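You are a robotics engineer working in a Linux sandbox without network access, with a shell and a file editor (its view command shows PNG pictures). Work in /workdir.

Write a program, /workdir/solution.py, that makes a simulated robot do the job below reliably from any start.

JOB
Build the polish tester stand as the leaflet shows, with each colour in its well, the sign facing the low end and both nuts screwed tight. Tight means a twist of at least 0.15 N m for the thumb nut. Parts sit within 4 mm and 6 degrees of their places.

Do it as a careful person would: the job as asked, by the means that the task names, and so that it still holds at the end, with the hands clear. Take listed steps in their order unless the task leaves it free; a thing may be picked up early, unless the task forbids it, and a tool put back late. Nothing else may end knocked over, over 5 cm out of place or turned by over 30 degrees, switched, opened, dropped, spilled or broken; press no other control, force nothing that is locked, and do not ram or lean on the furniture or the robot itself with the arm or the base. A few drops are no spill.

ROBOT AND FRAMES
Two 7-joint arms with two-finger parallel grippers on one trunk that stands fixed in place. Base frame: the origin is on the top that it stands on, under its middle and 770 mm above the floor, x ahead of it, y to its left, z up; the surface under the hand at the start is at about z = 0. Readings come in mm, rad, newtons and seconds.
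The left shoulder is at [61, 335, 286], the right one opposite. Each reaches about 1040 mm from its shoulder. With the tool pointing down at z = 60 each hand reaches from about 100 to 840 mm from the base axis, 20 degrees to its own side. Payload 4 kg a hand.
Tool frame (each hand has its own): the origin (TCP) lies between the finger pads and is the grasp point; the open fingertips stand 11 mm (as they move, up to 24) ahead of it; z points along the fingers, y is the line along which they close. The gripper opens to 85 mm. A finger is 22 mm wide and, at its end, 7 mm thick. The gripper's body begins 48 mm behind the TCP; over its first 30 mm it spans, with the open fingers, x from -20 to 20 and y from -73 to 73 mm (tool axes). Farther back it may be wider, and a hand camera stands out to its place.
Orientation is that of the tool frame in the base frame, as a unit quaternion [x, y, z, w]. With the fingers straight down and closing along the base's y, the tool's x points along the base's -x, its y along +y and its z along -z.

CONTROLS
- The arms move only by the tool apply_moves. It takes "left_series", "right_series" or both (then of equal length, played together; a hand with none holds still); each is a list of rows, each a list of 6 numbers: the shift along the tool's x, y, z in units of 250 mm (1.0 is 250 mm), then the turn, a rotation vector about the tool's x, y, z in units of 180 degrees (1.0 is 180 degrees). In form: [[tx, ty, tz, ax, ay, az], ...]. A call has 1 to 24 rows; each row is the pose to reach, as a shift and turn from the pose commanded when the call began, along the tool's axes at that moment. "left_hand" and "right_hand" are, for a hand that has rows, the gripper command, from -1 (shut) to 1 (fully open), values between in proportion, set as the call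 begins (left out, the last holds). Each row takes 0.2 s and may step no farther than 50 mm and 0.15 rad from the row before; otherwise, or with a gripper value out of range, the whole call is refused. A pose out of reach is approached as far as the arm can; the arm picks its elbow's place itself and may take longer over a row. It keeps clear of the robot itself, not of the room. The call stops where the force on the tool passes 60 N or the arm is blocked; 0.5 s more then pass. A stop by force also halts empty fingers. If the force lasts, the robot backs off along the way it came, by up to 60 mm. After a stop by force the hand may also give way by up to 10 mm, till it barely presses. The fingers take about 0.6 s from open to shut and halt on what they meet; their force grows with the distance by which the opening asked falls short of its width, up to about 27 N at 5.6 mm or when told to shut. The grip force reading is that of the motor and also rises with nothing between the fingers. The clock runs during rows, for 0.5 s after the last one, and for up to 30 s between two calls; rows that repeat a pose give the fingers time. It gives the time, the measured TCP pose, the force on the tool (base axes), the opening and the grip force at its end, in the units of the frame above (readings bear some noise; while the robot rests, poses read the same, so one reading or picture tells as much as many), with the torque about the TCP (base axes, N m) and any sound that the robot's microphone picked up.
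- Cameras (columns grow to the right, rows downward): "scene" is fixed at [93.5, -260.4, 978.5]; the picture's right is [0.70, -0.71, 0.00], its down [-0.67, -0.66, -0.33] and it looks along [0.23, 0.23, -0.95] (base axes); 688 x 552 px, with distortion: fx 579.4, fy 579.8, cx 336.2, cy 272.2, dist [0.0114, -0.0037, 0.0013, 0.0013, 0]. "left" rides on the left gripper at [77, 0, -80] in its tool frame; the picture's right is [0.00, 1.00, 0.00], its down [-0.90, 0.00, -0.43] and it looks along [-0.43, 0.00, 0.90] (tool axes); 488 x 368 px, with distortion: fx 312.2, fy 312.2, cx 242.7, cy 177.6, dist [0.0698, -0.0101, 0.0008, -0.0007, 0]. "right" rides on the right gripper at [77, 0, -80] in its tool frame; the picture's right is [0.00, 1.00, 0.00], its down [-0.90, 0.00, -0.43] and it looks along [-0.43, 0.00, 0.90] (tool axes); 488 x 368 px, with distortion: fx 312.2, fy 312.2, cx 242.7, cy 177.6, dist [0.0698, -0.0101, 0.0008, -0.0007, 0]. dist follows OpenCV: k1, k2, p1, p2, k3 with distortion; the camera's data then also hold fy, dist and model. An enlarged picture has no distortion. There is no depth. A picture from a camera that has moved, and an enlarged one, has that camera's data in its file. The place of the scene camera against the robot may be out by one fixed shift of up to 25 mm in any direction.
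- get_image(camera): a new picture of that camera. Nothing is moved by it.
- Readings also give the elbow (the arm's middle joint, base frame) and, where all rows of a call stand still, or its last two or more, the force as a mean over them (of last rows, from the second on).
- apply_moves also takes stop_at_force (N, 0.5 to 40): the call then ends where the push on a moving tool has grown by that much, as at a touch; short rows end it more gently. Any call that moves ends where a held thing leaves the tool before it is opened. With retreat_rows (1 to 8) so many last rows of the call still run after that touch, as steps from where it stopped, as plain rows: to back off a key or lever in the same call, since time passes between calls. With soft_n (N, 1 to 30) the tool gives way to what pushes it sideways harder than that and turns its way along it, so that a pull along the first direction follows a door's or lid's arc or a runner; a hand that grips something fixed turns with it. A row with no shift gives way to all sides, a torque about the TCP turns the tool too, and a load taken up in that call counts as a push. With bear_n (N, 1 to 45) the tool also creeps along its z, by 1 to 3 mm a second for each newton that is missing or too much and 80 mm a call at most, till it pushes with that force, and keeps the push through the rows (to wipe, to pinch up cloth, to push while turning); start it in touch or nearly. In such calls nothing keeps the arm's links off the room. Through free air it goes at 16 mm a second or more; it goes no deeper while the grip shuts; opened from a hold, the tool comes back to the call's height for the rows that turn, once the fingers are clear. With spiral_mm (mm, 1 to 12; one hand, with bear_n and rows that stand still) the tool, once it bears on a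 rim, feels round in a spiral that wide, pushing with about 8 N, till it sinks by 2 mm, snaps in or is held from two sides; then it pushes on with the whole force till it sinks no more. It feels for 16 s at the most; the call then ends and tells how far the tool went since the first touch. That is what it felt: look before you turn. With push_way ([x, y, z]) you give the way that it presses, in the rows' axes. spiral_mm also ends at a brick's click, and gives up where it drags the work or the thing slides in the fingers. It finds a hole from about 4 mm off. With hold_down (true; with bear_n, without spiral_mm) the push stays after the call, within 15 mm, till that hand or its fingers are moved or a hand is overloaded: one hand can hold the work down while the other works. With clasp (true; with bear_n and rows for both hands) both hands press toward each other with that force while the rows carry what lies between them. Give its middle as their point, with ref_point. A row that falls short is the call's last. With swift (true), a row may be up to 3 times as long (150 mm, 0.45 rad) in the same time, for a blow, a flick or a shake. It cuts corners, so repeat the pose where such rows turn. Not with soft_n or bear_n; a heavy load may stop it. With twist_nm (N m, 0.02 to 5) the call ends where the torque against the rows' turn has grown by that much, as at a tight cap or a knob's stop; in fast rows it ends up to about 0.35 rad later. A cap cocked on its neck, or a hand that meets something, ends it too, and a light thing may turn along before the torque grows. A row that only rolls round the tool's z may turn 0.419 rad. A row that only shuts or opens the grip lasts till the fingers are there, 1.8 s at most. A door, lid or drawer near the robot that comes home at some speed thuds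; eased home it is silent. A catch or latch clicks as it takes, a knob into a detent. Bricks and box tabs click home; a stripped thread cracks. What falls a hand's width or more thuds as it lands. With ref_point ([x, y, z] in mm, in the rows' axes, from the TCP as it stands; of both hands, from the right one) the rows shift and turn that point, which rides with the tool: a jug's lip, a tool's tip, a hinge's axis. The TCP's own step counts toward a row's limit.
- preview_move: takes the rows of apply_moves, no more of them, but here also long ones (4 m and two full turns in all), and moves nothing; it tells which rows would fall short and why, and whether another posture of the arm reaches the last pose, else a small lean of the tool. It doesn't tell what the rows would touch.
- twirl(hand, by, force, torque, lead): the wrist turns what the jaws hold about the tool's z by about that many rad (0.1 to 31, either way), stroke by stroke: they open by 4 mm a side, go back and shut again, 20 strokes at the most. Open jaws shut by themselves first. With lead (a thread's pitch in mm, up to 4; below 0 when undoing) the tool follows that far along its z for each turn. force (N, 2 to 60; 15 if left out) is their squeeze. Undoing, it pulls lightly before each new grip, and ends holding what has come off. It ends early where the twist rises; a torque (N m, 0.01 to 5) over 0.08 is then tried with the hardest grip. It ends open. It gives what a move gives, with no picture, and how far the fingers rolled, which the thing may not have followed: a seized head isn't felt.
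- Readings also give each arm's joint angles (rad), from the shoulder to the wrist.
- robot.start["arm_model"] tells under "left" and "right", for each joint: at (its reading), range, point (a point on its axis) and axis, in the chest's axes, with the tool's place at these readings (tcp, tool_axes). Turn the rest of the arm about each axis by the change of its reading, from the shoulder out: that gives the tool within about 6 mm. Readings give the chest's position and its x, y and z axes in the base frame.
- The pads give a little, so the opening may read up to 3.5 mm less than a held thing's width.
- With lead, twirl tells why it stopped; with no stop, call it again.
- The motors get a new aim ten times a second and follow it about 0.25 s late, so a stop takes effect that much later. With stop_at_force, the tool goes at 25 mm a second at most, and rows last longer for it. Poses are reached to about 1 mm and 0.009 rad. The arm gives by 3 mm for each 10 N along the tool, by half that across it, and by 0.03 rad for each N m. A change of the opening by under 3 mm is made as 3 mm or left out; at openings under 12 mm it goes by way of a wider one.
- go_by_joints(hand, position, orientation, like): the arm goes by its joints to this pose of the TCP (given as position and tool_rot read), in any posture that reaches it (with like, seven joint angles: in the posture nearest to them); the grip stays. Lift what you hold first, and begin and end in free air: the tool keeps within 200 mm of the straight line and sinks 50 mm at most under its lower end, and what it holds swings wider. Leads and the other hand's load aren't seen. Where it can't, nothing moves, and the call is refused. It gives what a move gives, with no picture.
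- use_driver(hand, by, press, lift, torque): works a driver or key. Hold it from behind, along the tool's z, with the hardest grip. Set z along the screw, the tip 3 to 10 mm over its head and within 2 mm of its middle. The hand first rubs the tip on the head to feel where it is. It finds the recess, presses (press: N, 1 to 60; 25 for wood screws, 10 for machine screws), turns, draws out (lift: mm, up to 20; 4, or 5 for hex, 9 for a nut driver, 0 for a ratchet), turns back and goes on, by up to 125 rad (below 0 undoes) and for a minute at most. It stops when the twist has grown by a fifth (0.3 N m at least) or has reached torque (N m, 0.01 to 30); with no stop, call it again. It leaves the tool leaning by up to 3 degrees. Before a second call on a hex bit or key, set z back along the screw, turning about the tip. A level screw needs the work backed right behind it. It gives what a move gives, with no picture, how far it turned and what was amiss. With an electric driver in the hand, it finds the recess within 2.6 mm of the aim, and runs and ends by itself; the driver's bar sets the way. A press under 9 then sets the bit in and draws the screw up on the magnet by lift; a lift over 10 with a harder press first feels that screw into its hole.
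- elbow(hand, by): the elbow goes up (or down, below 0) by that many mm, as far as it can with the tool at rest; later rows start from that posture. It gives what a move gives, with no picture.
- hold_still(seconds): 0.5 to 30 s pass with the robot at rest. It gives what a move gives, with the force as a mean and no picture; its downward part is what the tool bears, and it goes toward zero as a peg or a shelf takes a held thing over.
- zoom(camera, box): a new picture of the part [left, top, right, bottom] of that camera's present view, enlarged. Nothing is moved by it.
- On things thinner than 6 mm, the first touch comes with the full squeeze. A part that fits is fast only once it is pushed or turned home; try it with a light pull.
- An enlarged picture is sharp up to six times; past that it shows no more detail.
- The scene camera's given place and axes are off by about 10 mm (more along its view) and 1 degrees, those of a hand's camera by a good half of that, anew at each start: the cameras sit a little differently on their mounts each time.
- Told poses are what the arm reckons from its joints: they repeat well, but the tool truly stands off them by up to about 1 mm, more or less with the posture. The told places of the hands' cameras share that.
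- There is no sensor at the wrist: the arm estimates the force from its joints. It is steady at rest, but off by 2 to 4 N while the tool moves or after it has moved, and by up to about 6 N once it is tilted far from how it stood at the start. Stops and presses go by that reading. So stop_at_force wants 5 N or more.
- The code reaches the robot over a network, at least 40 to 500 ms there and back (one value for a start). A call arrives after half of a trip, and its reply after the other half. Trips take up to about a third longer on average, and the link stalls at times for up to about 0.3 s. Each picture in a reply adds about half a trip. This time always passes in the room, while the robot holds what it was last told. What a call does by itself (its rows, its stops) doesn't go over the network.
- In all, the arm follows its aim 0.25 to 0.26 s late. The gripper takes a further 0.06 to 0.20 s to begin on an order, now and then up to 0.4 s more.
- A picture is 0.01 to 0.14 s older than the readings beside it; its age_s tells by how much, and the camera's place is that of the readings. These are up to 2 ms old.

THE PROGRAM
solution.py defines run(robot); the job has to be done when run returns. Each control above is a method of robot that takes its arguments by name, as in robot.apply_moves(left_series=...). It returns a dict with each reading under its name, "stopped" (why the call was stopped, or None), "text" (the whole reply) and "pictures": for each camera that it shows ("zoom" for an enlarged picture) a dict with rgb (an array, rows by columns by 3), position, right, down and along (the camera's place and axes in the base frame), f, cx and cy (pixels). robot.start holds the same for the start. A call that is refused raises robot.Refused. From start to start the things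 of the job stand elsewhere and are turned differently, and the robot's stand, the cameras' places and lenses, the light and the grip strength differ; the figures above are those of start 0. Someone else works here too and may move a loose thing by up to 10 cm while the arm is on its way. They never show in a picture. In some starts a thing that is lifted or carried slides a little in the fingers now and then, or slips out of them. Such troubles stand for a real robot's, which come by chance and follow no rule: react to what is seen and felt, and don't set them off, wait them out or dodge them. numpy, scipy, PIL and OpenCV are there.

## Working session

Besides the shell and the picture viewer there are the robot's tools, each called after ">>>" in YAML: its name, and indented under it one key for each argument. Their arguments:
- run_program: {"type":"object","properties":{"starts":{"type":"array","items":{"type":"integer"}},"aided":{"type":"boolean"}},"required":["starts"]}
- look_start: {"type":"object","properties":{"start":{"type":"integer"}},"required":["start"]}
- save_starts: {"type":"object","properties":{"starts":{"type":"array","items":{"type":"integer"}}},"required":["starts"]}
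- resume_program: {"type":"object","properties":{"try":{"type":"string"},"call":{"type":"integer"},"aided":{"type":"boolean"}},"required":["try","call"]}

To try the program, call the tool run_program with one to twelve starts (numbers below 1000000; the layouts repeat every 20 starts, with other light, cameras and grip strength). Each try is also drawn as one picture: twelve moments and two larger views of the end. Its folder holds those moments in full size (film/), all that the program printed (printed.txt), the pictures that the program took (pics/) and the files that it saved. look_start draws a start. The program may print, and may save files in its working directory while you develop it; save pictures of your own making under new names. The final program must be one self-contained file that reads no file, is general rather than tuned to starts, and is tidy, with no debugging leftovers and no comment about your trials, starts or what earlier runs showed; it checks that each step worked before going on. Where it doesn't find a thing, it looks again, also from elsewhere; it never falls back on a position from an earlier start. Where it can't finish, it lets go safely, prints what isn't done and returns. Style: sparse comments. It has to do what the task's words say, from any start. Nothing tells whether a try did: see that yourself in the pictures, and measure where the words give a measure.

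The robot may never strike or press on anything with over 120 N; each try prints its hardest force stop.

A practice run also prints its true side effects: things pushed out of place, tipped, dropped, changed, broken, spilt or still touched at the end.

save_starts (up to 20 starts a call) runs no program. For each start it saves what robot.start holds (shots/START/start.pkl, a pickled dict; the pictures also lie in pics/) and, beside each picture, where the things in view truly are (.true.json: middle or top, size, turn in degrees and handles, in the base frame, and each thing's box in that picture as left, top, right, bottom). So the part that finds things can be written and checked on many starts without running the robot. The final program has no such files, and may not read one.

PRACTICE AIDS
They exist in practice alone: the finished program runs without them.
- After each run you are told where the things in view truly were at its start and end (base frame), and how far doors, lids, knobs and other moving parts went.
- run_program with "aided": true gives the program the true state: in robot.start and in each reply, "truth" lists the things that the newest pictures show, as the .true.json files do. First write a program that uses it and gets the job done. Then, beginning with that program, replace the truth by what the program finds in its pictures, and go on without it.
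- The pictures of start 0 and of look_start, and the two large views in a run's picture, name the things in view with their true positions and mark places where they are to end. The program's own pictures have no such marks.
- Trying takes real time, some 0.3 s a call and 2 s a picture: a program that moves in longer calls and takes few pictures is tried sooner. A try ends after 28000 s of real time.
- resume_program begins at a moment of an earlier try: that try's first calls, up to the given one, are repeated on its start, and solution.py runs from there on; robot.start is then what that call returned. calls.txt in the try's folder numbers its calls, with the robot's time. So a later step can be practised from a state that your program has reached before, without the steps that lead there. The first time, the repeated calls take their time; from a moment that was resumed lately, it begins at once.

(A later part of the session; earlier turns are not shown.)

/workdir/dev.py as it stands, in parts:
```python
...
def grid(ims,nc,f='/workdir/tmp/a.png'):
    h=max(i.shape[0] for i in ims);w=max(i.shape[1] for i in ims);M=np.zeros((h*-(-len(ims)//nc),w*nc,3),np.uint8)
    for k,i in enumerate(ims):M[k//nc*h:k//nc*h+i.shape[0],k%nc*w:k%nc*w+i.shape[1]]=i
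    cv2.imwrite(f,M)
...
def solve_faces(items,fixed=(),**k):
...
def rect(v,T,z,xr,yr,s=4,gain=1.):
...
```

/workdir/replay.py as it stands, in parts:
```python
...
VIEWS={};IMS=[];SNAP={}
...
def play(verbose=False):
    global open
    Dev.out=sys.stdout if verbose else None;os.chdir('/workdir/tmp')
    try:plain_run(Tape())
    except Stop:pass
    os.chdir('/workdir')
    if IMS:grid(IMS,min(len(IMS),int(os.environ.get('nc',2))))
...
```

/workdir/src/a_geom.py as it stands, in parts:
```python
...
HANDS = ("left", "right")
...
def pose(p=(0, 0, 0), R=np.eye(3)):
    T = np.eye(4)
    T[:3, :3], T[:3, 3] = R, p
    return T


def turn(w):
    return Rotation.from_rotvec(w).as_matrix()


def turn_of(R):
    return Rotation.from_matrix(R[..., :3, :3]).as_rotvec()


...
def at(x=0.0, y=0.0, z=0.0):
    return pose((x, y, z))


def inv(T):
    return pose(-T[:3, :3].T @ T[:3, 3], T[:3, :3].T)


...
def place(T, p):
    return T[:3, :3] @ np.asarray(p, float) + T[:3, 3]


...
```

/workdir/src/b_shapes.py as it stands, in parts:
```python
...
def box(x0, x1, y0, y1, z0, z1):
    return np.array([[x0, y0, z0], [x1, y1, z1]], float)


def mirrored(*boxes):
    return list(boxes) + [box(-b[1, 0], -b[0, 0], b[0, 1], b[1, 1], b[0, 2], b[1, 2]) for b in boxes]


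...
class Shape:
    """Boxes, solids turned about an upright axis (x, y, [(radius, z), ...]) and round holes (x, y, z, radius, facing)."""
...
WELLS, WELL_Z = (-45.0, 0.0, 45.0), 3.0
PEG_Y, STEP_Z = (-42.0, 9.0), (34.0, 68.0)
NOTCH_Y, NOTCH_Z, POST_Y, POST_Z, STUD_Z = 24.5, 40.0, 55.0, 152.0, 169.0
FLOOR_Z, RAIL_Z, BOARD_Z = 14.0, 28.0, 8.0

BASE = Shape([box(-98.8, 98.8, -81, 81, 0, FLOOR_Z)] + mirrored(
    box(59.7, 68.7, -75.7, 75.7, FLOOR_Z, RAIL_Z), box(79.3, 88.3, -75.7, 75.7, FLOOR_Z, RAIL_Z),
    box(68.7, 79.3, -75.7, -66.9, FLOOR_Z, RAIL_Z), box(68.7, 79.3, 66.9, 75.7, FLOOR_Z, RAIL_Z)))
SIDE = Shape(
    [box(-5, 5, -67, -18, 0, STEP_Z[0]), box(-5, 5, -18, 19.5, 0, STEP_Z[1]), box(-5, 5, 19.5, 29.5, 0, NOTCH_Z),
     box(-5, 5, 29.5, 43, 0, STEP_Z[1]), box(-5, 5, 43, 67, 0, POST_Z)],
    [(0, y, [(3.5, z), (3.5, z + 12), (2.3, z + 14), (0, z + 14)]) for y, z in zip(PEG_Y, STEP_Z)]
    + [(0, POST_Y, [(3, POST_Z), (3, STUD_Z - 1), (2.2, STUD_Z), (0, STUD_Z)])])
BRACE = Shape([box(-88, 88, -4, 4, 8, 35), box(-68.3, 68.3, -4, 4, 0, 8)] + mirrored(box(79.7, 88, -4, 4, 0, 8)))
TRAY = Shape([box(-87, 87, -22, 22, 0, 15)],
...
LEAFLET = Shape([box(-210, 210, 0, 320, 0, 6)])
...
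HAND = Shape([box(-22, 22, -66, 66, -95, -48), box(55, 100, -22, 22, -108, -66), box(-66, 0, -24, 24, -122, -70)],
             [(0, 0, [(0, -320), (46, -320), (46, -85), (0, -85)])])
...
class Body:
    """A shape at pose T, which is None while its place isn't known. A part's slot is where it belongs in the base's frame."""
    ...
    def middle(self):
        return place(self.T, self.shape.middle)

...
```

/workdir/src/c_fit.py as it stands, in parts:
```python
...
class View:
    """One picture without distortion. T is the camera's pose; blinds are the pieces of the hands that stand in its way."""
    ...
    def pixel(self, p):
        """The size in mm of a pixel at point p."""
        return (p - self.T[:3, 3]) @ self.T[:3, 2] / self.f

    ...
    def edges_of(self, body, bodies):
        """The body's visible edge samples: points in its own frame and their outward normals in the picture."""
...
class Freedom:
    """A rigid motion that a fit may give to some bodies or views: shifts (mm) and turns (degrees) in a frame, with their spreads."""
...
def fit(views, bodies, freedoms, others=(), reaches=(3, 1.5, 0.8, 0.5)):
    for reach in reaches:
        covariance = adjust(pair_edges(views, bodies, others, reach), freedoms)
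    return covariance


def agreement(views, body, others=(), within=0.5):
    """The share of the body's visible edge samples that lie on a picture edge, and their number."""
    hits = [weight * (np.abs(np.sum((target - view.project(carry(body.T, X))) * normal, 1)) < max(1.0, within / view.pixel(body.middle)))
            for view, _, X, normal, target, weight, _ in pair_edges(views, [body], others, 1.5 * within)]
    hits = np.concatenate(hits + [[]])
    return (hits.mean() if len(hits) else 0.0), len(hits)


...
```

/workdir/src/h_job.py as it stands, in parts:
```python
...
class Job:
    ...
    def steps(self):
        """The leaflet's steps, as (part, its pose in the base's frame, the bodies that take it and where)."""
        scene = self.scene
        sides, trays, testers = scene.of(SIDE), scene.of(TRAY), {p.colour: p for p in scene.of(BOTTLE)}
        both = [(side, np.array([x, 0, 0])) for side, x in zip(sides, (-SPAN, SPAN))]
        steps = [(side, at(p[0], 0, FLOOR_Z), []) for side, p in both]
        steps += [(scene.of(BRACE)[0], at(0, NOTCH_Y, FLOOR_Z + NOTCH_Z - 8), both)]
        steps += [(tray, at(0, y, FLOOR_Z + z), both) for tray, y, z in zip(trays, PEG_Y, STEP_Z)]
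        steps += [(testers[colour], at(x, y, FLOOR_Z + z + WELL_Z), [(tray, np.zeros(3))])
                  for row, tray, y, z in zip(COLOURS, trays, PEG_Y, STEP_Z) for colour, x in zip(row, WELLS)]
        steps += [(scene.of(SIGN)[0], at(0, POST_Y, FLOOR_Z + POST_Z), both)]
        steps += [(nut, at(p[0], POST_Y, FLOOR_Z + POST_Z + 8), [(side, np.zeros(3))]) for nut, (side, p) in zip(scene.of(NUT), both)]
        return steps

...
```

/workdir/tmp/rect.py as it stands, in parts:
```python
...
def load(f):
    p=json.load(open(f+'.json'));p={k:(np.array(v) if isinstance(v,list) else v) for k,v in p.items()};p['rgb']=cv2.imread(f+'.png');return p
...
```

```bash
cd /workdir; cat > tmp/t13.py <<'E'
exec(open('dev.py').read())
def items(f):
    f=open(f,'rb')
    while True:
        try:yield pickle.load(f)
        except EOFError:return
def P(r,h):return pose(r[h+'_position'],Rotation.from_quat(r[h+'_tool_rot']).as_matrix())
d=sys.argv[1];a,b=int(sys.argv[2]),int(sys.argv[3])
it=items(d+'/rec.pkl');st,_=next(it);T={h:P(st,h) for h in HANDS};Q={h:np.array(st[h+'_joint angles']) for h in HANDS};C=dict(T)
for n,nm,k,r in it:
    if nm=='zoom':continue
    for h in HANDS:
        N=P(r,h);q=np.array(r[h+'_joint angles'])
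        if h+'_series' in k:
            row=np.array(k[h+'_series'][-1]);D=pose(row[:3]*250,turn(row[3:]*np.pi));G=T[h]@D;C[h]=C[h]@D
            if r['stopped']:C[h]=N
            if a<=n<=b:print(n,h[0],len(k[h+'_series']),'S' if r['stopped'] else ' ',[x[:4] for x in k if 'series' not in x],'move',(G[:3,3]-T[h][:3,3]).round(1),'err',(N[:3,3]-G[:3,3]).round(1),np.degrees(turn_of(N[:3,:3]@G[:3,:3].T)).round(2),'cum',(N[:3,3]-C[h][:3,3]).round(1))
        elif k.get('hand')==h:C[h]=N
        T[h]=N;Q[h]=q
E
python3 tmp/t13.py runs/009_start10 30 135
```

```text
31 r 9   ['righ'] move [  47.1    3.3 -145. ] err [-0.8 -0.5 -0.4] [ 0.09  0.06 -0.16] cum [-0.8  0.3 -0.3]
33 r 2   [] move [ 0.2  0.2 -9.8] err [ 0.8 -0.4  0.7] [ 0.04  0.   -0.2 ] cum [ 0.1 -0.1  0.4]
34 r 7   ['stop'] move [ -0.1   2.5 -30.6] err [-0.3  0.3 -1. ] [-0.22  0.06  0.42] cum [-0.2  0.3 -0.6]
35 r 1   ['righ'] move [0. 0. 0.] err [0.  0.  0.1] [0. 0. 0.] cum [-0.2  0.3 -0.5]
36 r 3   [] move [ 0.  0. 30.] err [ 0.2 -0.2  0.7] [ 0.12 -0.11 -0.  ] cum [0.1 0.1 0.2]
37 r 23   [] move [-241.9  326.9  177.8] err [ 0.5  0.8 -1.2] [-0.1   0.06 -0.22] cum [-0.2  0.1 -0.5]
39 r 8   [] move [  -0.    -0.7 -157.1] err [-0.1 -0.3  0.1] [ 0.02 -0.31 -0.11] cum [-0.5 -0.3 -0.4]
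42 r 3   [] move [ -0.8  -0.3 -23.2] err [-0.2  0.5 -0. ] [-0.1   0.04  0.28] cum [-0.6  0.3 -0.5]
45 r 2   [] move [-0.4  0.1 -3.6] err [ 0.5 -0.2  0.4] [ 0.26  0.16 -0.04] cum [-0.1  0.1 -0.1]
46 r 11 S ['stop'] move [ -1.    0.8 -21.6] err [ 0.1 -0.3  3.8] [-0.29 -0.29  0.08] cum [0. 0. 0.]
49 r 1   ['righ'] move [0. 0. 0.] err [-0.3  0.1  0. ] [0.16 0.04 0.  ] cum [-0.3  0.1  0. ]
50 r 3   [] move [-0.2  0.3 40. ] err [ 0.6 -0.  -0.1] [0. 0. 0.] cum [ 0.3 -0.  -0.1]
53 r 21   [] move [ 200.6 -387.   139.4] err [-0.3 -0.4 -0.3] [ 0.24  0.09 -0.24] cum [ 0.1 -0.8 -1.6]
55 r 9   ['righ'] move [  47.6    2.7 -144.2] err [-0.5 -0.3 -0.8] [-0.29  0.27  0.15] cum [-0.7 -0.3 -2.4]
57 r 2   [] move [-0.1  0.4 -9.1] err [ 0.5 -0.3  0.7] [ 0.07  0.13 -0.14] cum [-0.3 -0.6 -1.7]
58 r 7   ['stop'] move [  0.2   2.1 -30.7] err [ 0.2  0.1 -0.9] [-0.14  0.09 -0.06] cum [-0.4 -0.4 -2.6]
59 r 1   ['righ'] move [0. 0. 0.] err [ 0.  -0.1  0. ] [ 0.47 -0.32 -0.  ] cum [-0.4 -0.5 -2.6]
60 r 3   [] move [ 0.  0. 30.] err [-0.2  0.   0.3] [-0.46 -0.02 -0.  ] cum [-0.5 -0.8 -2.3]
61 r 23   [] move [-116.4  452.   178.5] err [-2.1  0.3  1.2] [0.19 0.24 0.19] cum [ 0.6 -0.1 -0.1]
63 r 8   [] move [   2.6   -0.1 -161.1] err [ 1.  -1.1 -0. ] [-0.15 -0.29 -0.17] cum [ 0.2 -0.5 -0.2]
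66 r 2   [] move [ -2.1   0.1 -21.2] err [-0.  -0.4 -1.1] [ 0.2   0.08 -0.12] cum [ 0.1 -0.9 -1.3]
69 r 2   [] move [ 0.2  0.1 -3.5] err [0.3 0.2 0.7] [-0.05  0.02  0.14] cum [ 0.3 -0.7 -0.6]
70 r 11   ['stop'] move [ -0.8   0.6 -21.6] err [0.3 0.5 4.1] [-0.14  0.07  0.14] cum [ 0.5 -0.1  3.5]
73 r 1   ['righ'] move [0. 0. 0.] err [ 0.   0.  -0.1] [ 0.04 -0.16 -0.  ] cum [ 0.5 -0.1  3.4]
74 r 3   [] move [ 0.2 -0.2 40. ] err [-0.4 -0.7 -3.4] [0. 0. 0.] cum [ 0.3 -0.9 -0. ]
77 r 24   [] move [15.2 77.8 62.9] err [ 0.2  0.  -0.8] [ 0.05  0.25 -0.13] cum [ 0.9 -1.  -0.6]
78 r 8   [] move [ 4.2 24.9  4.8] err [-0.2  0.4  0.1] [ 0.05 -0.25  0.05] cum [ 0.8 -0.7 -0.5]
80 r 10   ['righ'] move [  -2.    45.  -179.9] err [-0.6 -0.3 -0.1] [-0.24 -0.07  0.14] cum [-0.3 -0.1 -0.4]
82 r 2   [] move [ 0.5  2.2 -6.9] err [-0.  -0.3 -0.1] [ 0.3   0.01 -0.17] cum [-0.4 -0.4 -0.5]
83 r 6   ['stop'] move [  1.8   8.5 -28.6] err [0.  0.1 0.3] [0.1  0.27 0.39] cum [-0.4 -0.1 -0.1]
84 r 1   ['righ'] move [0. 0. 0.] err [-0.1 -0.1 -0.1] [-0.07 -0.07 -0.09] cum [-0.5 -0.2 -0.2]
85 r 3   [] move [ 0.  0. 30.] err [ 0.   1.  -0.1] [ 0.07 -0.09  0.07] cum [-0.3  0.6 -0.3]
86 r 24   [] move [ -66.4 -218.7  175.9] err [-0.5 -0.5  1.5] [-0.51  0.1  -0.46] cum [ 0.6 -1.4 -0.1]
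88 r 7   [] move [   1.    -1.3 -105.6] err [-0.4  1.1 -0.2] [ 0.32 -0.22  0.25] cum [-0.5 -0.4 -0.3]
91 r 2   [] move [ -1.1   0.1 -20.6] err [ 0.3 -0.1 -0.6] [-0.27 -0.02  0.04] cum [-0.2 -0.4 -0.9]
94 r 2   [] move [-0.2  0.2 -3. ] err [-0.3  0.6  0.5] [ 0.32  0.03 -0.04] cum [-0.5  0.2 -0.4]
95 r 22 S ['stop'] move [  0.    1.  -43.7] err [ 0.4 -0.8 12.1] [0.1  0.12 0.06] cum [0. 0. 0.]
98 r 2 S ['bear', 'spir', 'push'] move [0. 0. 0.] err [ 2.7 -3.2 -0.4] [ 0.16  0.03 -0.5 ] cum [0. 0. 0.]
101 r 3   [] move [-0.1  0.1 35.9] err [-0.4 -0.2  0. ] [0. 0. 0.] cum [-0.4 -0.2  0. ]
102 r 2   [] move [0.1 1.2 0. ] err [ 0.3 -0.4 -0.1] [-0.05 -0.19 -0.12] cum [-0.1 -0.6 -0.1]
105 r 2   [] move [-0.3 -1.4 -4.1] err [ 0.1  1.  -0.1] [-0.04 -0.    0.07] cum [-0.1  0.4 -0.2]
106 r 22 S ['stop'] move [ -0.1   0.7 -43.1] err [-0.1 -0.2  3.9] [0.18 0.19 0.21] cum [0. 0. 0.]
109 r 1   ['righ'] move [0. 0. 0.] err [0.  0.1 0. ] [0. 0. 0.] cum [0.  0.1 0. ]
110 r 3   [] move [ 9.6  3.6 38.7] err [ 0.2 -0.3 -0.3] [-0.01 -0.   -0.11] cum [ 0.2 -0.2 -0.3]
113 r 13   [] move [-11.5 191.4 133.1] err [-0.5  0.9 -0.1] [-0.12  0.    0.09] cum [-0.   0.7 -0.4]
115 r 10   ['righ'] move [  14.2   44.6 -179.5] err [ 0.4 -0.5 -0.5] [ 0.04 -0.01 -0.13] cum [ 0.4 -0.2 -0.9]
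117 r 2   [] move [-1.4  0.7 -9.5] err [-0.3  0.1 -0.2] [ 0.06  0.05 -0.13] cum [ 0.1 -0.2 -1.2]
118 r 6   ['stop'] move [ -0.2   1.4 -29.8] err [ 0.2 -0.4 -0. ] [ 0.03  0.05 -0.02] cum [ 0.3 -0.6 -1.2]
119 r 1   ['righ'] move [0. 0. 0.] err [-0.3  0.2  0.2] [0. 0. 0.] cum [-0.  -0.4 -1. ]
120 r 3   [] move [ 0.  0. 30.] err [0.1 0.5 0. ] [0. 0. 0.] cum [ 0.1  0.1 -1. ]
121 r 16   [] move [  18.6 -302.4  176.9] err [0.7 0.2 0.6] [-0.03 -0.26  0.18] cum [-0.5  0.3 -0.4]
123 r 7   [] move [  -1.2   -1.8 -106. ] err [-0.4 -0.3  0.1] [-0.27  0.14 -0.06] cum [-0.5 -0.1 -0.3]
126 r 2   [] move [  1.4   1.4 -20. ] err [-0.  -0.1  0.8] [0.1  0.06 0.23] cum [-0.5 -0.3  0.6]
129 r 2   [] move [-0.4  0.7 -4.3] err [ 0.  -0.2 -0.8] [ 0.03  0.23 -0.01] cum [-0.5 -0.6 -0.3]
130 r 21 S ['stop'] move [  0.5   2.  -40.3] err [ 0.1 -0.4 17. ] [-0.14  0.16  0.08] cum [0. 0. 0.]
133 r 2 S ['bear', 'spir', 'push'] move [0. 0. 0.] err [ -0.5  -3.4 -14.1] [-0.33 -0.08 -0.  ] cum [0. 0. 0.]
```

```bash
cd /workdir; cat src/a_geom.py > solution.py; cat >> solution.py <<'E'

def run(robot):
    out=open('log.txt','w');np.set_printoptions(precision=2,suppress=True)
    P=lambda r:pose(r['right_position'],Rotation.from_quat(r['right_tool_rot']).as_matrix())
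    S={'C':P(robot.start)}
    def mv(tag,ps,**k):
        Ds=[inv(S['C'])@at(*p)@S['C'] for p in ps]
        r=robot.apply_moves(right_series=[np.r_[D[:3,3]/250,turn_of(D)/np.pi].tolist() for D in Ds],**k)
        S['C']=at(*ps[-1])@S['C'];M=P(r)
        print(tag,r['t'],np.array(ps[-1]),M[:3,3]-S['C'][:3,3],np.degrees(turn_of(M[:3,:3]@S['C'][:3,:3].T)),r['right_ft_force'],r['stopped'] or '',file=out,flush=True)
    mv('go',[(-15*k,25*k,0) for k in range(1,9)])
    for i in range(5):
        mv('A',[(0,0,-10),(0,0,-20)]);mv('A',[(0,0,10),(0,0,20)])
    for i in range(4):
        mv('B',[(0,0,-2*k) for k in range(1,11)],stop_at_force=7);mv('B',[(0,0,10),(0,0,20),(0,0,20)])
    for i in range(10):mv('Cx',[(.3,0,0)])
    for i in range(10):mv('Cx',[(-.3,0,0)])
    for i in range(10):mv('Cy',[(0,.3,0)])
    for i in range(10):mv('Cy',[(0,-.3,0)])
    for i in range(3):mv('D',[(0,0,0)]*8)
    for i in range(8):mv('E',[(0,0,-2),(0,0,-4)])
    for i in range(8):mv('E',[(0,0,2),(0,0,4)])
    for i in range(8):mv('E1',[(0,0,-1)])
    for i in range(6):mv('F',[(3,3,0),(-3,3,0),(-2,-2,0),(1.5,-1.5,0),(1,1,0),(-.5,.5,0),(0,0,0),(0,0,0)])
E
```

```text
(no output)
```

>>> run_program:
  starts: [8]
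  aided: true

```text
start 8: the program ran to its end; ended at 112 s after 92 calls; force stops 0; side effects: none; picture: runs/010_start8/film.png
truly, at the start (base frame, mm): tester stand base middle [281.0, 72.0, 14.0], turned -93.0 degrees; stepped side middle [355.0, -280.0, 93.0], turned -90.0 degrees; well tray middle [177.0, 286.0, 16.0], turned 75.0 degrees; stepped side middle [355.0, -335.0, 93.0], turned -90.0 degrees; well tray middle [278.0, 300.0, 16.0], turned -90.0 degrees; notched brace middle [348.0, 300.0, 26.0], turned -90.0 degrees; header sign middle [442.0, 252.0, 36.0], turned -78.0 degrees; red polish tester middle [375.0, -150.0, 44.0], turned -90.0 degrees; orange polish tester middle [202.0, -214.0, 44.0], turned -96.0 degrees; yellow polish tester middle [438.0, -201.0, 44.0], turned -110.0 degrees; green polish tester middle [338.0, -214.0, 44.0], turned -62.0 degrees; blue polish tester middle [187.0, -160.0, 44.0], turned 33.0 degrees; purple polish tester middle [269.0, -176.0, 44.0], turned -113.0 degrees; thumb nut middle [205.0, -270.0, 18.0], turned 147.0 degrees; thumb nut middle [207.0, -348.0, 18.0], turned -27.0 degrees; leaflet middle [615.0, 70.0, 133.0], turned -82.0 degrees
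truly, at the end (base frame, mm): tester stand base middle [281.0, 72.0, 14.0], turned -93.0 degrees; stepped side middle [355.0, -280.0, 93.0], turned -90.0 degrees; well tray middle [177.0, 286.0, 16.0], turned 75.0 degrees; stepped side middle [355.0, -335.0, 93.0], turned -90.0 degrees; well tray middle [278.0, 300.0, 16.0], turned -90.0 degrees; notched brace middle [348.0, 300.0, 26.0], turned -90.0 degrees; header sign middle [442.0, 252.0, 36.0], turned -78.0 degrees; red polish tester middle [375.0, -150.0, 44.0], turned -90.0 degrees; orange polish tester middle [202.0, -214.0, 44.0], turned -96.0 degrees; yellow polish tester middle [438.0, -201.0, 44.0], turned -110.0 degrees; green polish tester middle [338.0, -214.0, 44.0], turned -62.0 degrees; blue polish tester middle [187.0, -160.0, 44.0], turned 33.0 degrees; purple polish tester middle [269.0, -176.0, 44.0], turned -113.0 degrees; thumb nut middle [205.0, -270.0, 18.0], turned 147.0 degrees; thumb nut middle [207.0, -348.0, 18.0], turned -27.0 degrees; leaflet middle [615.0, 70.0, 133.0], turned -82.0 degrees
```

```bash
cd /workdir; cat runs/010_start8/log.txt | tr -s ' ' | cut -c1-100
```

```text
go 2.2 [-120 200 0] [ 0.3 0.7 -0.3] [-0.23 -0.11 -0.11] [1.2, -0.3, 0.9] 
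A 3.3 [ 0 0 -20] [0. 0.2 0. ] [0. 0. 0.] [1.1, 1.9, -0.4] 
A 4.4 [ 0 0 20] [-0.4 0.4 0.2] [ 0. 0. -0.11] [2.7, 0.3, -2.6] 
A 5.5 [ 0 0 -20] [-0.2 0.5 0. ] [0. 0. 0.] [1.8, 1.0, -0.6] 
A 6.7 [ 0 0 20] [-0.1 -0.3 0.3] [ 0. -0.11 -0.11] [2.3, 0.8, -1.1] 
A 7.8 [ 0 0 -20] [ 0.5 -0.2 0.4] [0. 0. 0.] [0.7, -0.5, 0.3] 
A 8.9 [ 0 0 20] [0.1 0.1 0.7] [ 0. -0.11 -0.11] [0.3, 0.8, -0.3] 
A 10.0 [ 0 0 -20] [-0.2 0.1 -0.2] [0. 0. 0.] [0.7, 1.1, 1.4] 
A 11.1 [ 0 0 20] [ 0. -0.1 0. ] [ 0. -0.11 0. ] [1.4, 2.6, -1.5] 
A 12.2 [ 0 0 -20] [0. 0.2 0.2] [0. 0. 0.] [-0.5, -1.7, 0.0] 
A 13.3 [ 0 0 20] [0. 0. 0.1] [ 0. -0.11 0. ] [1.1, -0.5, 0.2] 
B 16.0 [ 0 0 -20] [ 0. 0.1 -0.2] [0. 0. 0.] [-0.5, -0.1, -0.4] 
B 17.4 [ 0 0 20] [-0.3 0.5 0.2] [ 0. -0.11 -0.11] [0.0, -0.1, 0.1] 
B 20.1 [ 0 0 -20] [0.2 0.9 0.3] [0. 0. 0.] [1.2, 1.1, 0.5] 
B 21.4 [ 0 0 20] [-0.3 0.2 0.1] [ 0. 0. -0.11] [-0.2, -0.4, 1.8] 
B 24.2 [ 0 0 -20] [0.3 0.4 0.1] [0. 0. 0.] [2.3, -0.2, 1.2] 
B 25.5 [ 0 0 20] [0.2 0.1 0.6] [ 0. -0.11 -0.11] [0.9, 1.1, 0.9] 
B 28.2 [ 0 0 -20] [0.5 0.1 0.4] [0. 0. 0.] [1.5, 0.5, -0.5] 
B 29.5 [ 0 0 20] [ 0. -0.2 0.1] [ 0. -0.11 -0.11] [0.9, 1.3, -1.5] 
Cx 30.4 [0.3 0. 0. ] [-0.3 -0.1 -0.1] [0. 0. 0.] [1.0, 1.3, -1.5] 
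Cx 31.3 [0.3 0. 0. ] [-0.1 0.5 -0.2] [0. 0. 0.] [1.3, 0.8, -1.8] 
Cx 32.2 [0.3 0. 0. ] [ 0.7 0. -0.1] [ 0. -0.11 0. ] [1.4, 0.9, -1.9] 
Cx 33.2 [0.3 0. 0. ] [ 0.4 0. -0.2] [0. 0. 0.] [1.3, 1.0, -1.8] 
Cx 34.0 [0.3 0. 0. ] [ 0.1 0. -0.2] [0. 0. 0.] [1.4, 0.9, -1.8] 
Cx 34.9 [0.3 0. 0. ] [-0.3 0. -0.2] [0. 0. 0.] [1.4, 0.9, -1.8] 
Cx 35.9 [0.3 0. 0. ] [-0.1 0.6 -0.3] [0. 0. 0.] [1.8, 0.5, -1.8] 
Cx 36.8 [0.3 0. 0. ] [ 0.4 -0.1 -0.5] [0. 0. 0.] [2.4, -0.3, -2.1] 
Cx 37.7 [0.3 0. 0. ] [-0. -0.1 -0.5] [0. 0. 0.] [2.3, -0.2, -2.1] 
Cx 38.7 [0.3 0. 0. ] [-0.3 -0.1 -0.5] [0. 0. 0.] [2.4, -0.2, -2.0] 
Cx 39.5 [-0.3 0. 0. ] [-0. -0.1 -0.5] [0. 0. 0.] [2.3, -0.2, -2.1] 
Cx 40.6 [-0.3 0. 0. ] [ 0.3 -0.1 -0.5] [0. 0. 0.] [2.3, -0.2, -2.1] 
Cx 41.5 [-0.3 0. 0. ] [ 0.6 -0.1 -0.5] [0. 0. 0.] [2.3, -0.3, -2.2] 
Cx 42.5 [-0.3 0. 0. ] [-0. 0.8 -0.6] [0. 0. 0.] [1.7, -0.7, -1.8] 
Cx 43.4 [-0.3 0. 0. ] [ 0.4 0.7 -0.5] [0. 0. 0.] [1.8, -0.7, -1.8] 
Cx 44.3 [-0.3 0. 0. ] [0.4 0.1 0.4] [ 0. 0. -0.11] [2.3, -1.3, -0.8] 
Cx 45.2 [-0.3 0. 0. ] [0.6 0.2 0.3] [0. 0. 0.] [2.4, -1.1, -0.9] 
Cx 46.1 [-0.3 0. 0. ] [0.9 0.2 0.3] [0. 0. 0.] [2.4, -1.0, -0.9] 
Cx 47.1 [-0.3 0. 0. ] [-0.2 0. 0.4] [ 0. -0.11 0. ] [2.4, -0.1, -0.8] 
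Cx 48.0 [-0.3 0. 0. ] [0.1 0. 0.4] [0. 0. 0.] [2.5, 0.0, -0.6] 
Cy 48.9 [0. 0.3 0. ] [ 0.1 -0.3 0.4] [0. 0. 0.] [2.4, 0.0, -0.7] 
Cy 49.8 [0. 0.3 0. ] [ 0.1 -0.6 0.4] [0. 0. 0.] [2.5, 0.1, -0.8] 
Cy 50.7 [0. 0.3 0. ] [0.1 0.8 0.1] [0. 0. 0.] [3.2, -1.3, -1.5] 
Cy 51.6 [0. 0.3 0. ] [0.1 0.5 0.1] [0. 0. 0.] [3.2, -1.3, -1.5] 
Cy 52.5 [0. 0.3 0. ] [0.1 0.2 0.1] [0. 0. 0.] [3.2, -1.4, -1.6] 
Cy 53.5 [0. 0.3 0. ] [ 0.1 -0.1 0.1] [0. 0. 0.] [3.2, -1.4, -1.5] 
Cy 54.4 [0. 0.3 0. ] [0.6 0.2 0.2] [0. 0. 0.] [2.5, -1.1, -1.8] 
Cy 55.3 [0. 0.3 0. ] [ 0.6 -0.2 0.2] [0. 0. 0.] [2.5, -1.1, -1.8] 
Cy 56.2 [0. 0.3 0. ] [-0.3 0.2 0.1] [0. 0. 0.] [1.9, -0.3, -1.9] 
Cy 57.1 [0. 0.3 0. ] [-0.2 -0.1 0.2] [0. 0. 0.] [1.9, -0.4, -1.9] 
Cy 58.0 [ 0. -0.3 0. ] [-0.2 0.2 0.2] [0. 0. 0.] [1.9, -0.3, -2.0] 
Cy 58.9 [ 0. -0.3 0. ] [-0.2 0.5 0.2] [0. 0. 0.] [1.9, -0.4, -1.9] 
Cy 59.9 [ 0. -0.3 0. ] [0.6 0.1 0. ] [ 0. -0.11 0. ] [1.5, 0.3, -2.5] 
Cy 60.8 [ 0. -0.3 0. ] [ 0.6 0.4 -0.1] [0. 0. 0.] [1.4, 0.4, -2.4] 
Cy 61.7 [ 0. -0.3 0. ] [ 0. -0.1 0.1] [0. 0. 0.] [1.2, 1.0, -1.8] 
Cy 62.6 [ 0. -0.3 0. ] [-0.1 0.2 0.1] [0. 0. 0.] [1.2, 1.0, -1.9] 
Cy 63.5 [ 0. -0.3 0. ] [-0.1 0.5 0.1] [0. 0. 0.] [1.2, 0.9, -1.8] 
Cy 64.4 [ 0. -0.3 0. ] [0. 0.8 0.1] [0. 0. 0.] [1.2, 0.9, -1.9] 
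Cy 65.4 [ 0. -0.3 0. ] [0.8 0.4 0.1] [ 0. 0. -0.11] [0.7, 1.6, -1.1] 
Cy 66.3 [ 0. -0.3 0. ] [ 0.2 0. -0.1] [ 0. -0.11 0. ] [1.5, 0.8, -2.2] 
D 68.6 [0 0 0] [ 0.2 0. -0.1] [0. 0. 0.] [1.5, 0.8, -2.2] 
D 70.9 [0 0 0] [ 0.2 0. -0.1] [0. 0. 0.] [1.5, 0.7, -2.1] 
D 73.2 [0 0 0] [ 0.2 0. -0.1] [0. 0. 0.] [1.5, 0.7, -2.2] 
E 74.2 [ 0 0 -4] [ 0.3 0.5 -0.1] [ 0. -0.11 0. ] [1.7, -1.2, -1.1] 
E 75.3 [ 0 0 -4] [0.2 0.3 0.1] [0. 0. 0.] [1.0, -0.7, -1.4] 
E 76.5 [ 0 0 -4] [0. 0. 0.] [0. 0. 0.] [0.7, 0.2, -1.7] 
E 77.6 [ 0 0 -4] [ 0.6 0.3 -0.4] [ 0. -0.11 0. ] [0.7, -0.9, -0.8] 
E 78.7 [ 0 0 -4] [0.3 0.4 0.4] [0. 0. 0.] [0.5, 0.3, -1.7] 
E 79.8 [ 0 0 -4] [ 0.5 0.1 -0.5] [0. 0. 0.] [1.5, -0.6, -0.7] 
E 81.0 [ 0 0 -4] [0.5 0.5 0.1] [0. 0. 0.] [3.3, -0.7, 0.4] 
E 82.1 [ 0 0 -4] [ 0.6 0.3 -0.2] [0. 0. 0.] [0.5, -1.3, 0.9] 
E 83.2 [0 0 4] [ 0.5 0.3 -0.3] [ 0. -0.11 0. ] [-0.6, -2.5, -1.0] 
E 84.3 [0 0 4] [0.5 0. 0.6] [ 0. -0.11 0. ] [0.7, -0.1, -1.7] 
E 85.5 [0 0 4] [ 0.4 0.1 -0.4] [ 0. -0.11 0. ] [0.8, 0.3, -1.1] 
E 86.6 [0 0 4] [0.2 0.2 0.2] [ 0. -0.11 0. ] [0.7, 1.0, 0.8] 
E 87.7 [0 0 4] [0.2 0.1 0.1] [ 0. 0. -0.11] [2.0, 0.6, 1.2] 
E 88.8 [0 0 4] [ 0.1 0.3 -0.2] [ 0. 0. -0.11] [1.4, 0.1, 1.5] 
E 90.0 [0 0 4] [ 0.1 0.3 -0.2] [ 0. -0.11 -0.11] [1.3, -0.3, 0.3] 
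E 91.0 [0 0 4] [-0.3 0.1 -0.4] [0. 0. 0.] [1.0, -1.5, 0.5] 
E1 91.9 [ 0 0 -1] [-0.2 0.3 0.6] [0. 0. 0.] [1.0, -1.7, 0.6] 
E1 92.8 [ 0 0 -1] [-0.2 0.4 0. ] [0. 0. 0.] [1.6, -1.3, 0.3] 
E1 93.7 [ 0 0 -1] [-0.1 0.4 0. ] [0. 0. 0.] [0.8, -1.0, 0.7] 
E1 94.7 [ 0 0 -1] [-0.1 0.2 -0.3] [0. 0. 0.] [1.1, -0.8, 1.2] 
E1 95.6 [ 0 0 -1] [-0.2 0.3 -0.2] [0. 0. 0.] [1.7, -0.7, 0.7] 
E1 96.5 [ 0 0 -1] [-0.2 0.2 -0.3] [0. 0. 0.] [1.8, -0.8, 1.0] 
E1 97.4 [ 0 0 -1] [-0.2 0.2 -0.4] [0. 0. 0.] [2.9, -1.2, 0.5] 
E1 98.3 [ 0 0 -1] [-0.3 0.1 -0.5] [0. 0. 0.] [3.0, -1.5, 1.2] 
F 100.6 [0 0 0] [ 0.1 0.2 -0.3] [0. 0. 0.] [1.1, 0.5, -0.6] 
F 102.9 [0 0 0] [-0.3 0.4 -0.4] [0. 0. 0.] [0.0, 1.0, -0.2] 
F 105.3 [0 0 0] [ 0.1 0.4 -0.4] [0. 0. 0.] [1.2, -1.6, -0.2] 
F 107.6 [0 0 0] [-0.1 0.4 0.2] [0. 0. 0.] [3.0, -0.3, -0.3] 
F 109.9 [0 0 0] [ 0.1 0.6 -0.1] [0. 0. 0.] [1.2, -1.0, -1.1] 
F 112.2 [0 0 0] [ 0.4 0.3 -0.2] [ 0. -0.11 -0.11] [2.7, -0.8, -0.7] 
```

```bash
cd /workdir; cat > tmp/t14.py <<'E'
import sys;sys.argv=['x','009_start8']
exec(open('replay.py').read().split("if __name__")[0]);WANT[:]=[51];play()
ims=[]
for n in (39,50):
    v=VIEWS[n];b=[b for b in SNAP[n] if b.shape is SIDE and b.middle[1]>-200][0]
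    sg=np.sign(place(inv(b.T),v.T[:3,3])[0]);print(n,v.pixel(b.middle),place(inv(b.T),v.T[:3,3]))
    F=b.T@pose((5*sg,0,0),np.array([[0,1,0],[0,0,1],[1,0,0]]).T)
    ims.append(rect(v,F,0,(-75,75),(-8,176),5.5))
grid(ims,2)
E
python3 tmp/t14.py
```

```text
39 0.6569563021052551 [-449.1   13.4  377. ]
50 0.5686334608066537 [-448.7   18.3  418.7]
```

View /workdir/tmp/a.png

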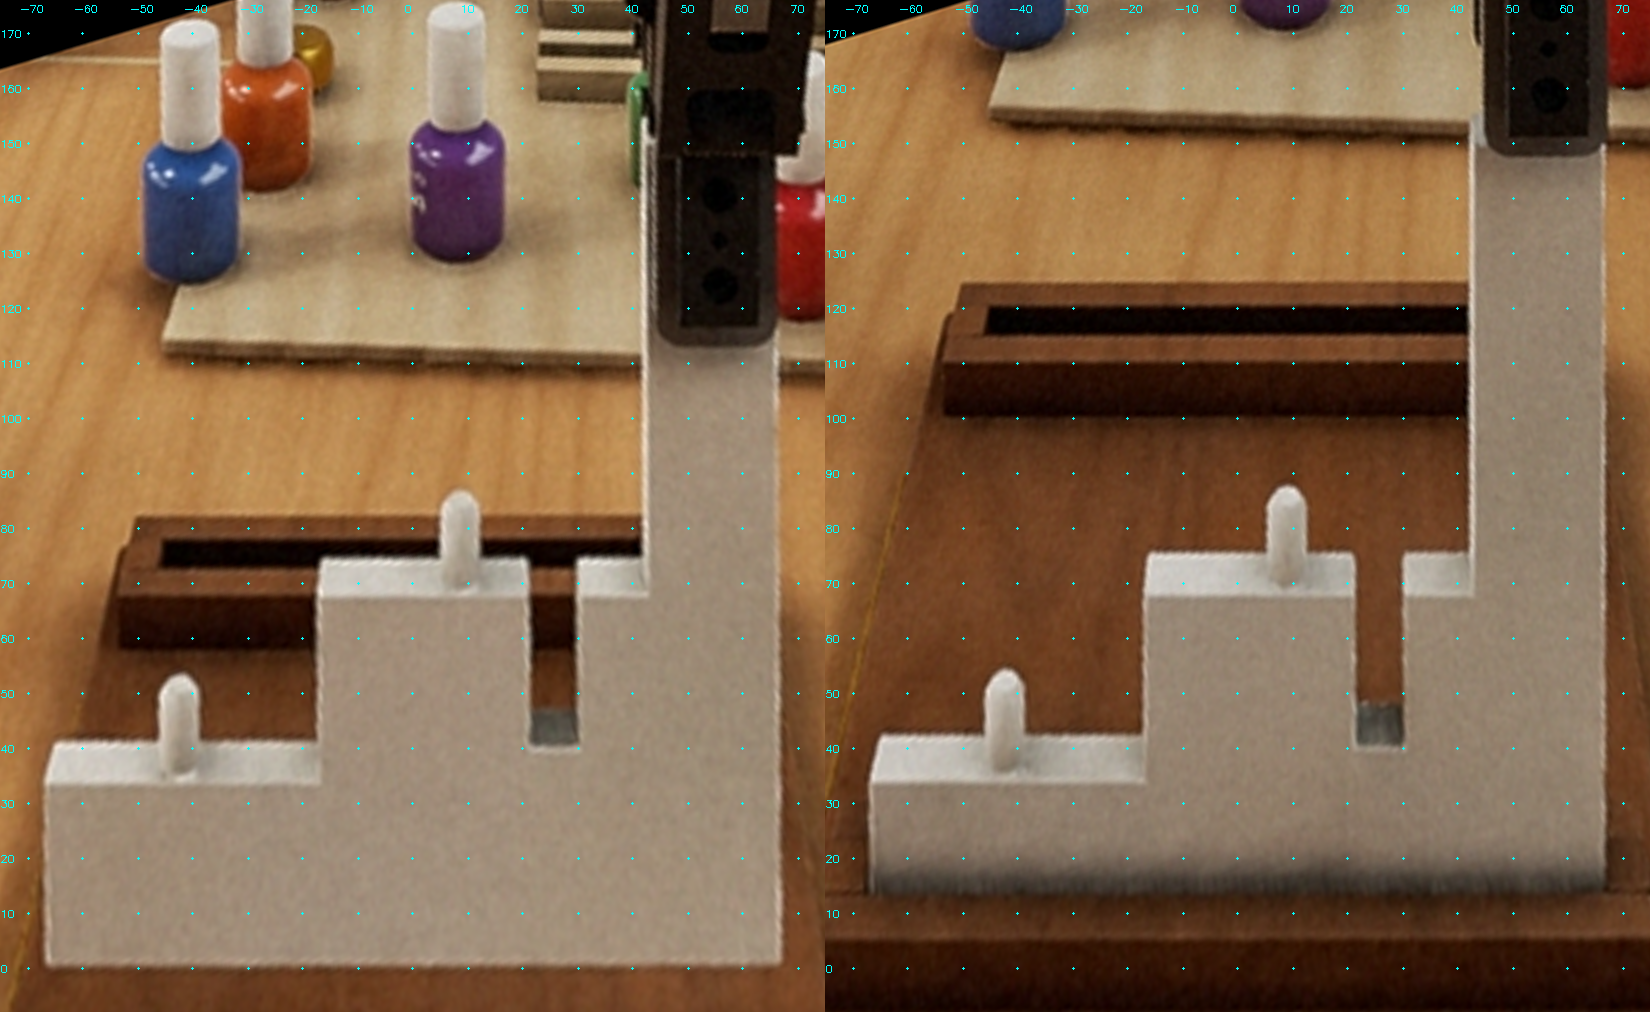

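```bash
cd /workdir; cat > tmp/dump.py <<'E'
# dump.py DIR : replays with the run's own code, stores views + bodies
import sys,os;os.environ['old']='1'
exec(open('replay.py').read().split("if __name__")[0]);play()
NM={v:k for k,v in list(globals().items()) if isinstance(v,Shape)}
out={n:dict(f=v.f,c=v.centre,rgb=v.rgb,T=v.T,told=v.told,hand=v.arm.hand,held=v.held,truth=v.truth,blinds=[(b.T,b.shape.boxes if b.shape is not HAND else None) for b in v.blinds],bodies=[(NM[b.shape],b.T,b.colour,b.name) for b in SNAP[n]]) for n,v in VIEWS.items() if n in SNAP}
pickle.dump(out,open(d+'/views.pkl','wb'))
E
cat >> dev.py <<'E'
def load_views(d):
    out={}
    for n,r in pickle.load(open(glob.glob('/workdir/runs/'+d+'*')[0]+'/views.pkl','rb')).items():
        R=r['told'];v=View(dict(f=r['f'],cx=r['c'][0],cy=r['c'][1],rgb=r['rgb'],position=R[:3,3],right=R[:3,0],down=R[:3,1],along=R[:3,2]),np.eye(4),[Body(HAND if b is None else Shape(b),T) for T,b in r['blinds']])
        v.T,v.hand,v.held,v.truth=r['T'],r['hand'],r['held'],r['truth'];v.bodies=[Body(globals()[s],T,c,nm) for s,T,c,nm in r['bodies']];out[n]=v
    return out
E
ls runs/009_start8; (for s in 0 7; do python3 tmp/dump.py 009_start$s; done) & (for s in 8 10; do python3 tmp/dump.py 009_start$s; done); wait; ls -la runs/009*/views.pkl
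```

```text
calls.txt
film
film.png
log.txt
pics
printed.txt
rec.pkl
solution.py
states.pkl
brace: it doesn't go in from this grip
Not done: there is nowhere to put the brace down
side: it slipped out of the fingers
-rw-r--r-- 1 agent agent 43862083 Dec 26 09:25 runs/009_start0/views.pkl
-rw-r--r-- 1 agent agent 40574210 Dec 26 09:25 runs/009_start10/views.pkl
-rw-r--r-- 1 agent agent 58122154 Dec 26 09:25 runs/009_start7/views.pkl
-rw-r--r-- 1 agent agent 33991350 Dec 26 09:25 runs/009_start8/views.pkl
```

```bash
cd /workdir; python3 - <<'E'
s=open('src/b_shapes.py').read()
s=s.replace("NOTCH_Y, NOTCH_Z, POST_Y, POST_Z, STUD_Z = 24.5, 40.0, 55.0, 152.0, 169.0","NOTCH_Y, NOTCH_Z, POST_Y, POST_Z, STUD_Z = 25.8, 40.0, 55.0, 150.0, 169.0")
s=s.replace("""[box(-5, 5, -67, -18, 0, STEP_Z[0]), box(-5, 5, -18, 19.5, 0, STEP_Z[1]), box(-5, 5, 19.5, 29.5, 0, NOTCH_Z),
     box(-5, 5, 29.5, 43, 0, STEP_Z[1])""","""[box(-5, 5, -67, -17, 0, STEP_Z[0]), box(-5, 5, -17, 21.3, 0, STEP_Z[1]), box(-5, 5, 21.3, 30.3, 0, NOTCH_Z),
     box(-5, 5, 30.3, 43, 0, STEP_Z[1])""")
open('src/b_shapes.py','w').write(s)
E
cat > tmp/t15.py <<'E'
exec(open('dev.py').read())
S=globals()[sys.argv[1]];items=[]
for d in sys.argv[2:]:
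    V=load_views(d)
    for n,v in V.items():
        for b in v.bodies:
            if b.shape is S and v.pixel(b.middle)<.7 and v.pixel(b.middle)>0:
                others=[o for o in v.bodies if o is not b and o.shape is not LEAFLET]
                if len(v.edges_of(b,others)[0])<120:continue
                t=Body(S,b.T);t.others=others
                fit([v],[t],[Freedom([t],t.frame,1.5,.7)],others,(2,1,.6))
                a,c=agreement([v],t,others)
                if a>.55:items.append(([v],t))
print(len(items));items=items[::1+len(items)//130]
solve_faces(items,fixed=[('y',-67.0),('y',67.0),('z',34.0)] if S is SIDE else [('z',35.0)] if S is BRACE else [('z',14.0)],sym=(0,) if S is SIDE else (0,1),free=(1.5,.5),reach=1.0)
E
python3 tmp/t15.py SIDE 009_start0 009_start7 009_start8 009_start10 | tr '|' '\n' & python3 tmp/t15.py BRACE 009_start0 009_start7 009_start8 009_start10 > tmp/o.txt; wait; cat tmp/o.txt
```

```text
219
cy,-42.0 -0.75(0.04) w0.56 
 cy,55.0 -0.05(0.04) w0.68 
 cy,9.0 -0.01(0.03) w0.54 
 h,2.2,169.0 +0.29(0.10) w0.66 
 h,2.3,48.0 +0.37(0.06) w0.56 
 h,2.3,82.0 +0.42(0.07) w0.56 
 h,3.0,168.0 +0.08(0.16) w0.65 
 h,3.5,46.0 +0.09(0.26) w0.65 
 h,3.5,80.0 +0.22(0.16) w0.68 
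 r,flank,3 -0.09(0.01) w0.61 
 r,flank,4 +0.07(0.02) w0.53 
 r,2.2,169.0 -0.26(0.02) w0.66 
 r,2.3,48.0 +0.07(0.03) w0.56 
 r,2.3,82.0 +0.06(0.02) w0.56 
 r,3.0,168.0 -0.18(0.05) w0.65 
 r,3.5,46.0 +0.07(0.07) w0.65 
 r,3.5,80.0 +0.05(0.04) w0.68 
 x,5.0 -0.03(0.01) w0.67 
 y,-17.0 -0.04(0.04) w0.67 
 y,-67.0 +0.00(0.00) w0.81 
 y,21.3 +0.31(0.05) w0.79 
 y,30.3 +0.03(0.05) w0.67 
 y,43.0 +0.14(0.03) w0.54 
 y,67.0 -0.00(0.00) w0.76 
 z,0.0 +0.19(0.13) w0.91 
 z,150.0 +0.15(0.10) w0.47 
 z,34.0 -0.00(0.00) w0.59 
 z,40.0 +0.69(0.12) w0.45 
 z,68.0 +0.05(0.06) w0.55
44
x,68.3 -0.14(0.26) w0.62 | x,79.7 +0.08(0.20) w0.71 | x,88.0 +0.04(0.17) w0.61 | y,4.0 +0.02(0.02) w0.81 | z,0.0 +0.15(0.04) w0.87 | z,35.0 -0.00(0.00) w0.80 | z,8.0 +0.27(0.14) w0.81
```

```bash
cd /workdir; python3 - <<'E'
s=open('src/b_shapes.py').read()
s=s.replace("= 25.8, 40.0, 55.0, 150.0, 169.0","= 26.0, 40.7, 55.0, 150.0, 169.2").replace("(-42.0, 9.0)","(-42.9, 9.0)")
s=s.replace("21.3","21.6").replace("30.3","30.4").replace("(3.5, z + 12), (2.3, z + 14), (0, z + 14)","(3.5, z + 12.2), (2.3, z + 14.4), (0, z + 14.4)").replace("(2.2, STUD_Z)","(2, STUD_Z)")
s=s.replace("box(-88, 88, -4, 4, 8, 35), box(-68.3, 68.3, -4, 4, 0, 8)] + mirrored(box(79.7, 88, -4, 4, 0, 8))","box(-88, 88, -4, 4, 8.2, 35), box(-68.3, 68.3, -4, 4, 0, 8.2)] + mirrored(box(79.7, 88, -4, 4, 0, 8.2))")
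open('src/b_shapes.py','w').write(s)
s=open('src/h_job.py').read()
s=s.replace("FLOOR_Z + NOTCH_Z - 8)","FLOOR_Z + NOTCH_Z - 8.2)")
open('src/h_job.py','w').write(s)
E
python3 tmp/t15.py BASE 009_start0 009_start7 009_start8 009_start10  & (python3 tmp/t15.py SIDE 009_start0 009_start7 009_start8 009_start10; python3 tmp/t15.py TRAY 009_start0 009_start7 009_start8 009_start10) > tmp/o.txt; wait; cat tmp/o.txt
```

```text
130
x,59.7 -0.32(0.03) w0.74 | x,68.7 -0.16(0.05) w0.81 | x,79.3 -0.23(0.05) w0.88 | x,88.3 -0.06(0.04) w0.60 | x,98.8 -0.09(0.05) w0.52 | y,66.9 -0.13(0.14) w0.30 | y,75.7 -0.22(0.05) w0.43 | y,81.0 +0.13(0.05) w0.64 | z,14.0 -0.00(0.00) w0.61 | z,28.0 +0.86(0.04) w0.69
217
cy,-42.9 +0.08(0.06) w0.57 | cy,55.0 +0.00(0.06) w0.69 | cy,9.0 +0.12(0.04) w0.54 | h,2.0,169.2 -0.07(0.19) w0.90 | h,2.3,48.4 -0.07(0.06) w0.56 | h,2.3,82.4 -0.08(0.06) w0.56 | h,3.0,168.2 -0.22(0.18) w0.66 | h,3.5,46.2 +0.05(0.27) w0.68 | h,3.5,80.2 +0.01(0.14) w0.70 | r,flank,3 -0.08(0.01) w0.58 | r,flank,4 +0.07(0.02) w0.55 | r,2.0,169.2 -0.08(0.26) w0.90 | r,2.3,48.4 +0.08(0.03) w0.56 | r,2.3,82.4 +0.05(0.02) w0.56 | r,3.0,168.2 -0.19(0.05) w0.66 | r,3.5,46.2 -0.02(0.07) w0.68 | r,3.5,80.2 +0.04(0.03) w0.70 | x,5.0 -0.05(0.01) w0.65 | y,-17.0 +0.13(0.05) w0.63 | y,-67.0 -0.00(0.00) w0.83 | y,21.6 -0.00(0.06) w0.79 | y,30.4 +0.31(0.06) w0.70 | y,43.0 +0.39(0.03) w0.61 | y,67.0 +0.00(0.00) w0.67 | z,0.0 +0.18(0.12) w0.89 | z,150.0 +0.07(0.09) w0.50 | z,34.0 -0.00(0.00) w0.53 | z,40.7 +0.19(0.15) w0.51 | z,68.0 -0.06(0.06) w0.62
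97
cx,45.0 -0.09(0.03) w0.86 | cx,74.0 -0.01(0.04) w0.73 | h,13.5,15.0 -0.08(0.17) w0.92 | h,15.3,15.0 -0.10(0.17) w0.92 | h,16.2,15.0 -0.10(0.16) w0.85 | h,4.0,15.0 -0.11(0.16) w0.69 | r,13.5,15.0 +0.10(0.03) w0.92 | r,15.3,15.0 +0.08(0.04) w0.92 | r,16.2,15.0 +0.02(0.01) w0.85 | r,4.0,15.0 +0.01(0.01) w0.69 | x,16.2 +0.11(0.04) w0.89 | x,28.8 -0.18(0.05) w0.83 | x,61.2 -0.01(0.05) w0.92 | x,70.0 +0.04(0.07) w0.62 | x,78.0 -0.06(0.06) w0.78 | x,87.0 +0.10(0.04) w0.63 | y,16.2 +0.08(0.03) w0.77 | y,22.0 +0.08(0.02) w0.79 | y,4.0 +0.05(0.03) w0.69 | z,0.0 +0.19(0.16) w0.68 | z,15.0 -0.11(0.16) w0.78
```

```bash
cd /workdir; python3 - <<'E'
s=open('src/b_shapes.py').read()
s=s.replace("FLOOR_Z, RAIL_Z, BOARD_Z = 14.0, 28.0, 8.0","FLOOR_Z, RAIL_Z, BOARD_Z = 14.0, 29.0, 8.0")
s=s.replace("""    box(59.7, 68.7, -75.7, 75.7, FLOOR_Z, RAIL_Z), box(79.3, 88.3, -75.7, 75.7, FLOOR_Z, RAIL_Z),
    box(68.7, 79.3, -75.7, -66.9, FLOOR_Z, RAIL_Z), box(68.7, 79.3, 66.9, 75.7, FLOOR_Z, RAIL_Z)))""","""    box(59.6, 68.6, -75.7, 75.7, FLOOR_Z, RAIL_Z), box(79.4, 88.4, -75.7, 75.7, FLOOR_Z, RAIL_Z),
    box(68.6, 79.4, -75.7, -67.4, FLOOR_Z, RAIL_Z), box(68.6, 79.4, 67.4, 75.7, FLOOR_Z, RAIL_Z)))""")
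s=s.replace("(-42.9, 9.0)","(-43.0, 9.0)")
open('src/b_shapes.py','w').write(s)
E
python3 - <<'E'
import json,glob
seen=set()
for f in glob.glob('/workdir/shots/0/pics/*.true.json'):
    t=json.load(open(f));t=t if isinstance(t,list) else t['things']
    for x in t:
        if x['name'] not in seen:seen.add(x['name']);print(x['name'],x.get('size'))
E
python3 tmp/t15.py BASE 009_start0 009_start7 009_start8 009_start10
cat > tmp/t16.py <<'E'
exec(open('dev.py').read())
ims=[]
for d,n in (('009_start8',38),('009_start0',38),('009_start10',40),('009_start7',38)):
    v=load_views(d)[n];b=v.bodies[0]
    fit([v],[b],[Freedom([b],b.frame,1.5,.3)],v.bodies[1:],(2,1,.6))
    ims.append(rect(v,b.T,29,(-100,100),(-85,85),4,1.8))
grid(ims,2)
E
python3 tmp/t16.py
```

```text
tester stand base [200.0, 164.0, 28.0]
stepped side [10.0, 134.0, 169.0]
well tray [174.0, 44.0, 15.0]
notched brace [176.0, 8.0, 35.0]
header sign [174.0, 22.0, 56.0]
red polish tester [31.0, 31.0, 72.0]
orange polish tester [31.0, 31.0, 72.0]
yellow polish tester [31.0, 31.0, 72.0]
green polish tester [31.0, 31.0, 72.0]
blue polish tester [31.0, 31.0, 72.0]
purple polish tester [31.0, 31.0, 72.0]
thumb nut [26.0, 26.0, 20.0]
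leaflet [420.0, 193.0, 265.0]
137
x,59.6 -0.15(0.03) w0.71 | x,68.6 -0.01(0.05) w0.77 | x,79.4 -0.17(0.06) w0.67 | x,88.4 +0.02(0.04) w0.58 | x,98.8 +0.08(0.05) w0.54 | y,67.4 -0.96(0.11) w0.51 | y,75.7 -0.26(0.05) w0.45 | y,81.0 +0.06(0.04) w0.64 | z,14.0 -0.00(0.00) w0.62 | z,29.0 +0.08(0.04) w0.67
```

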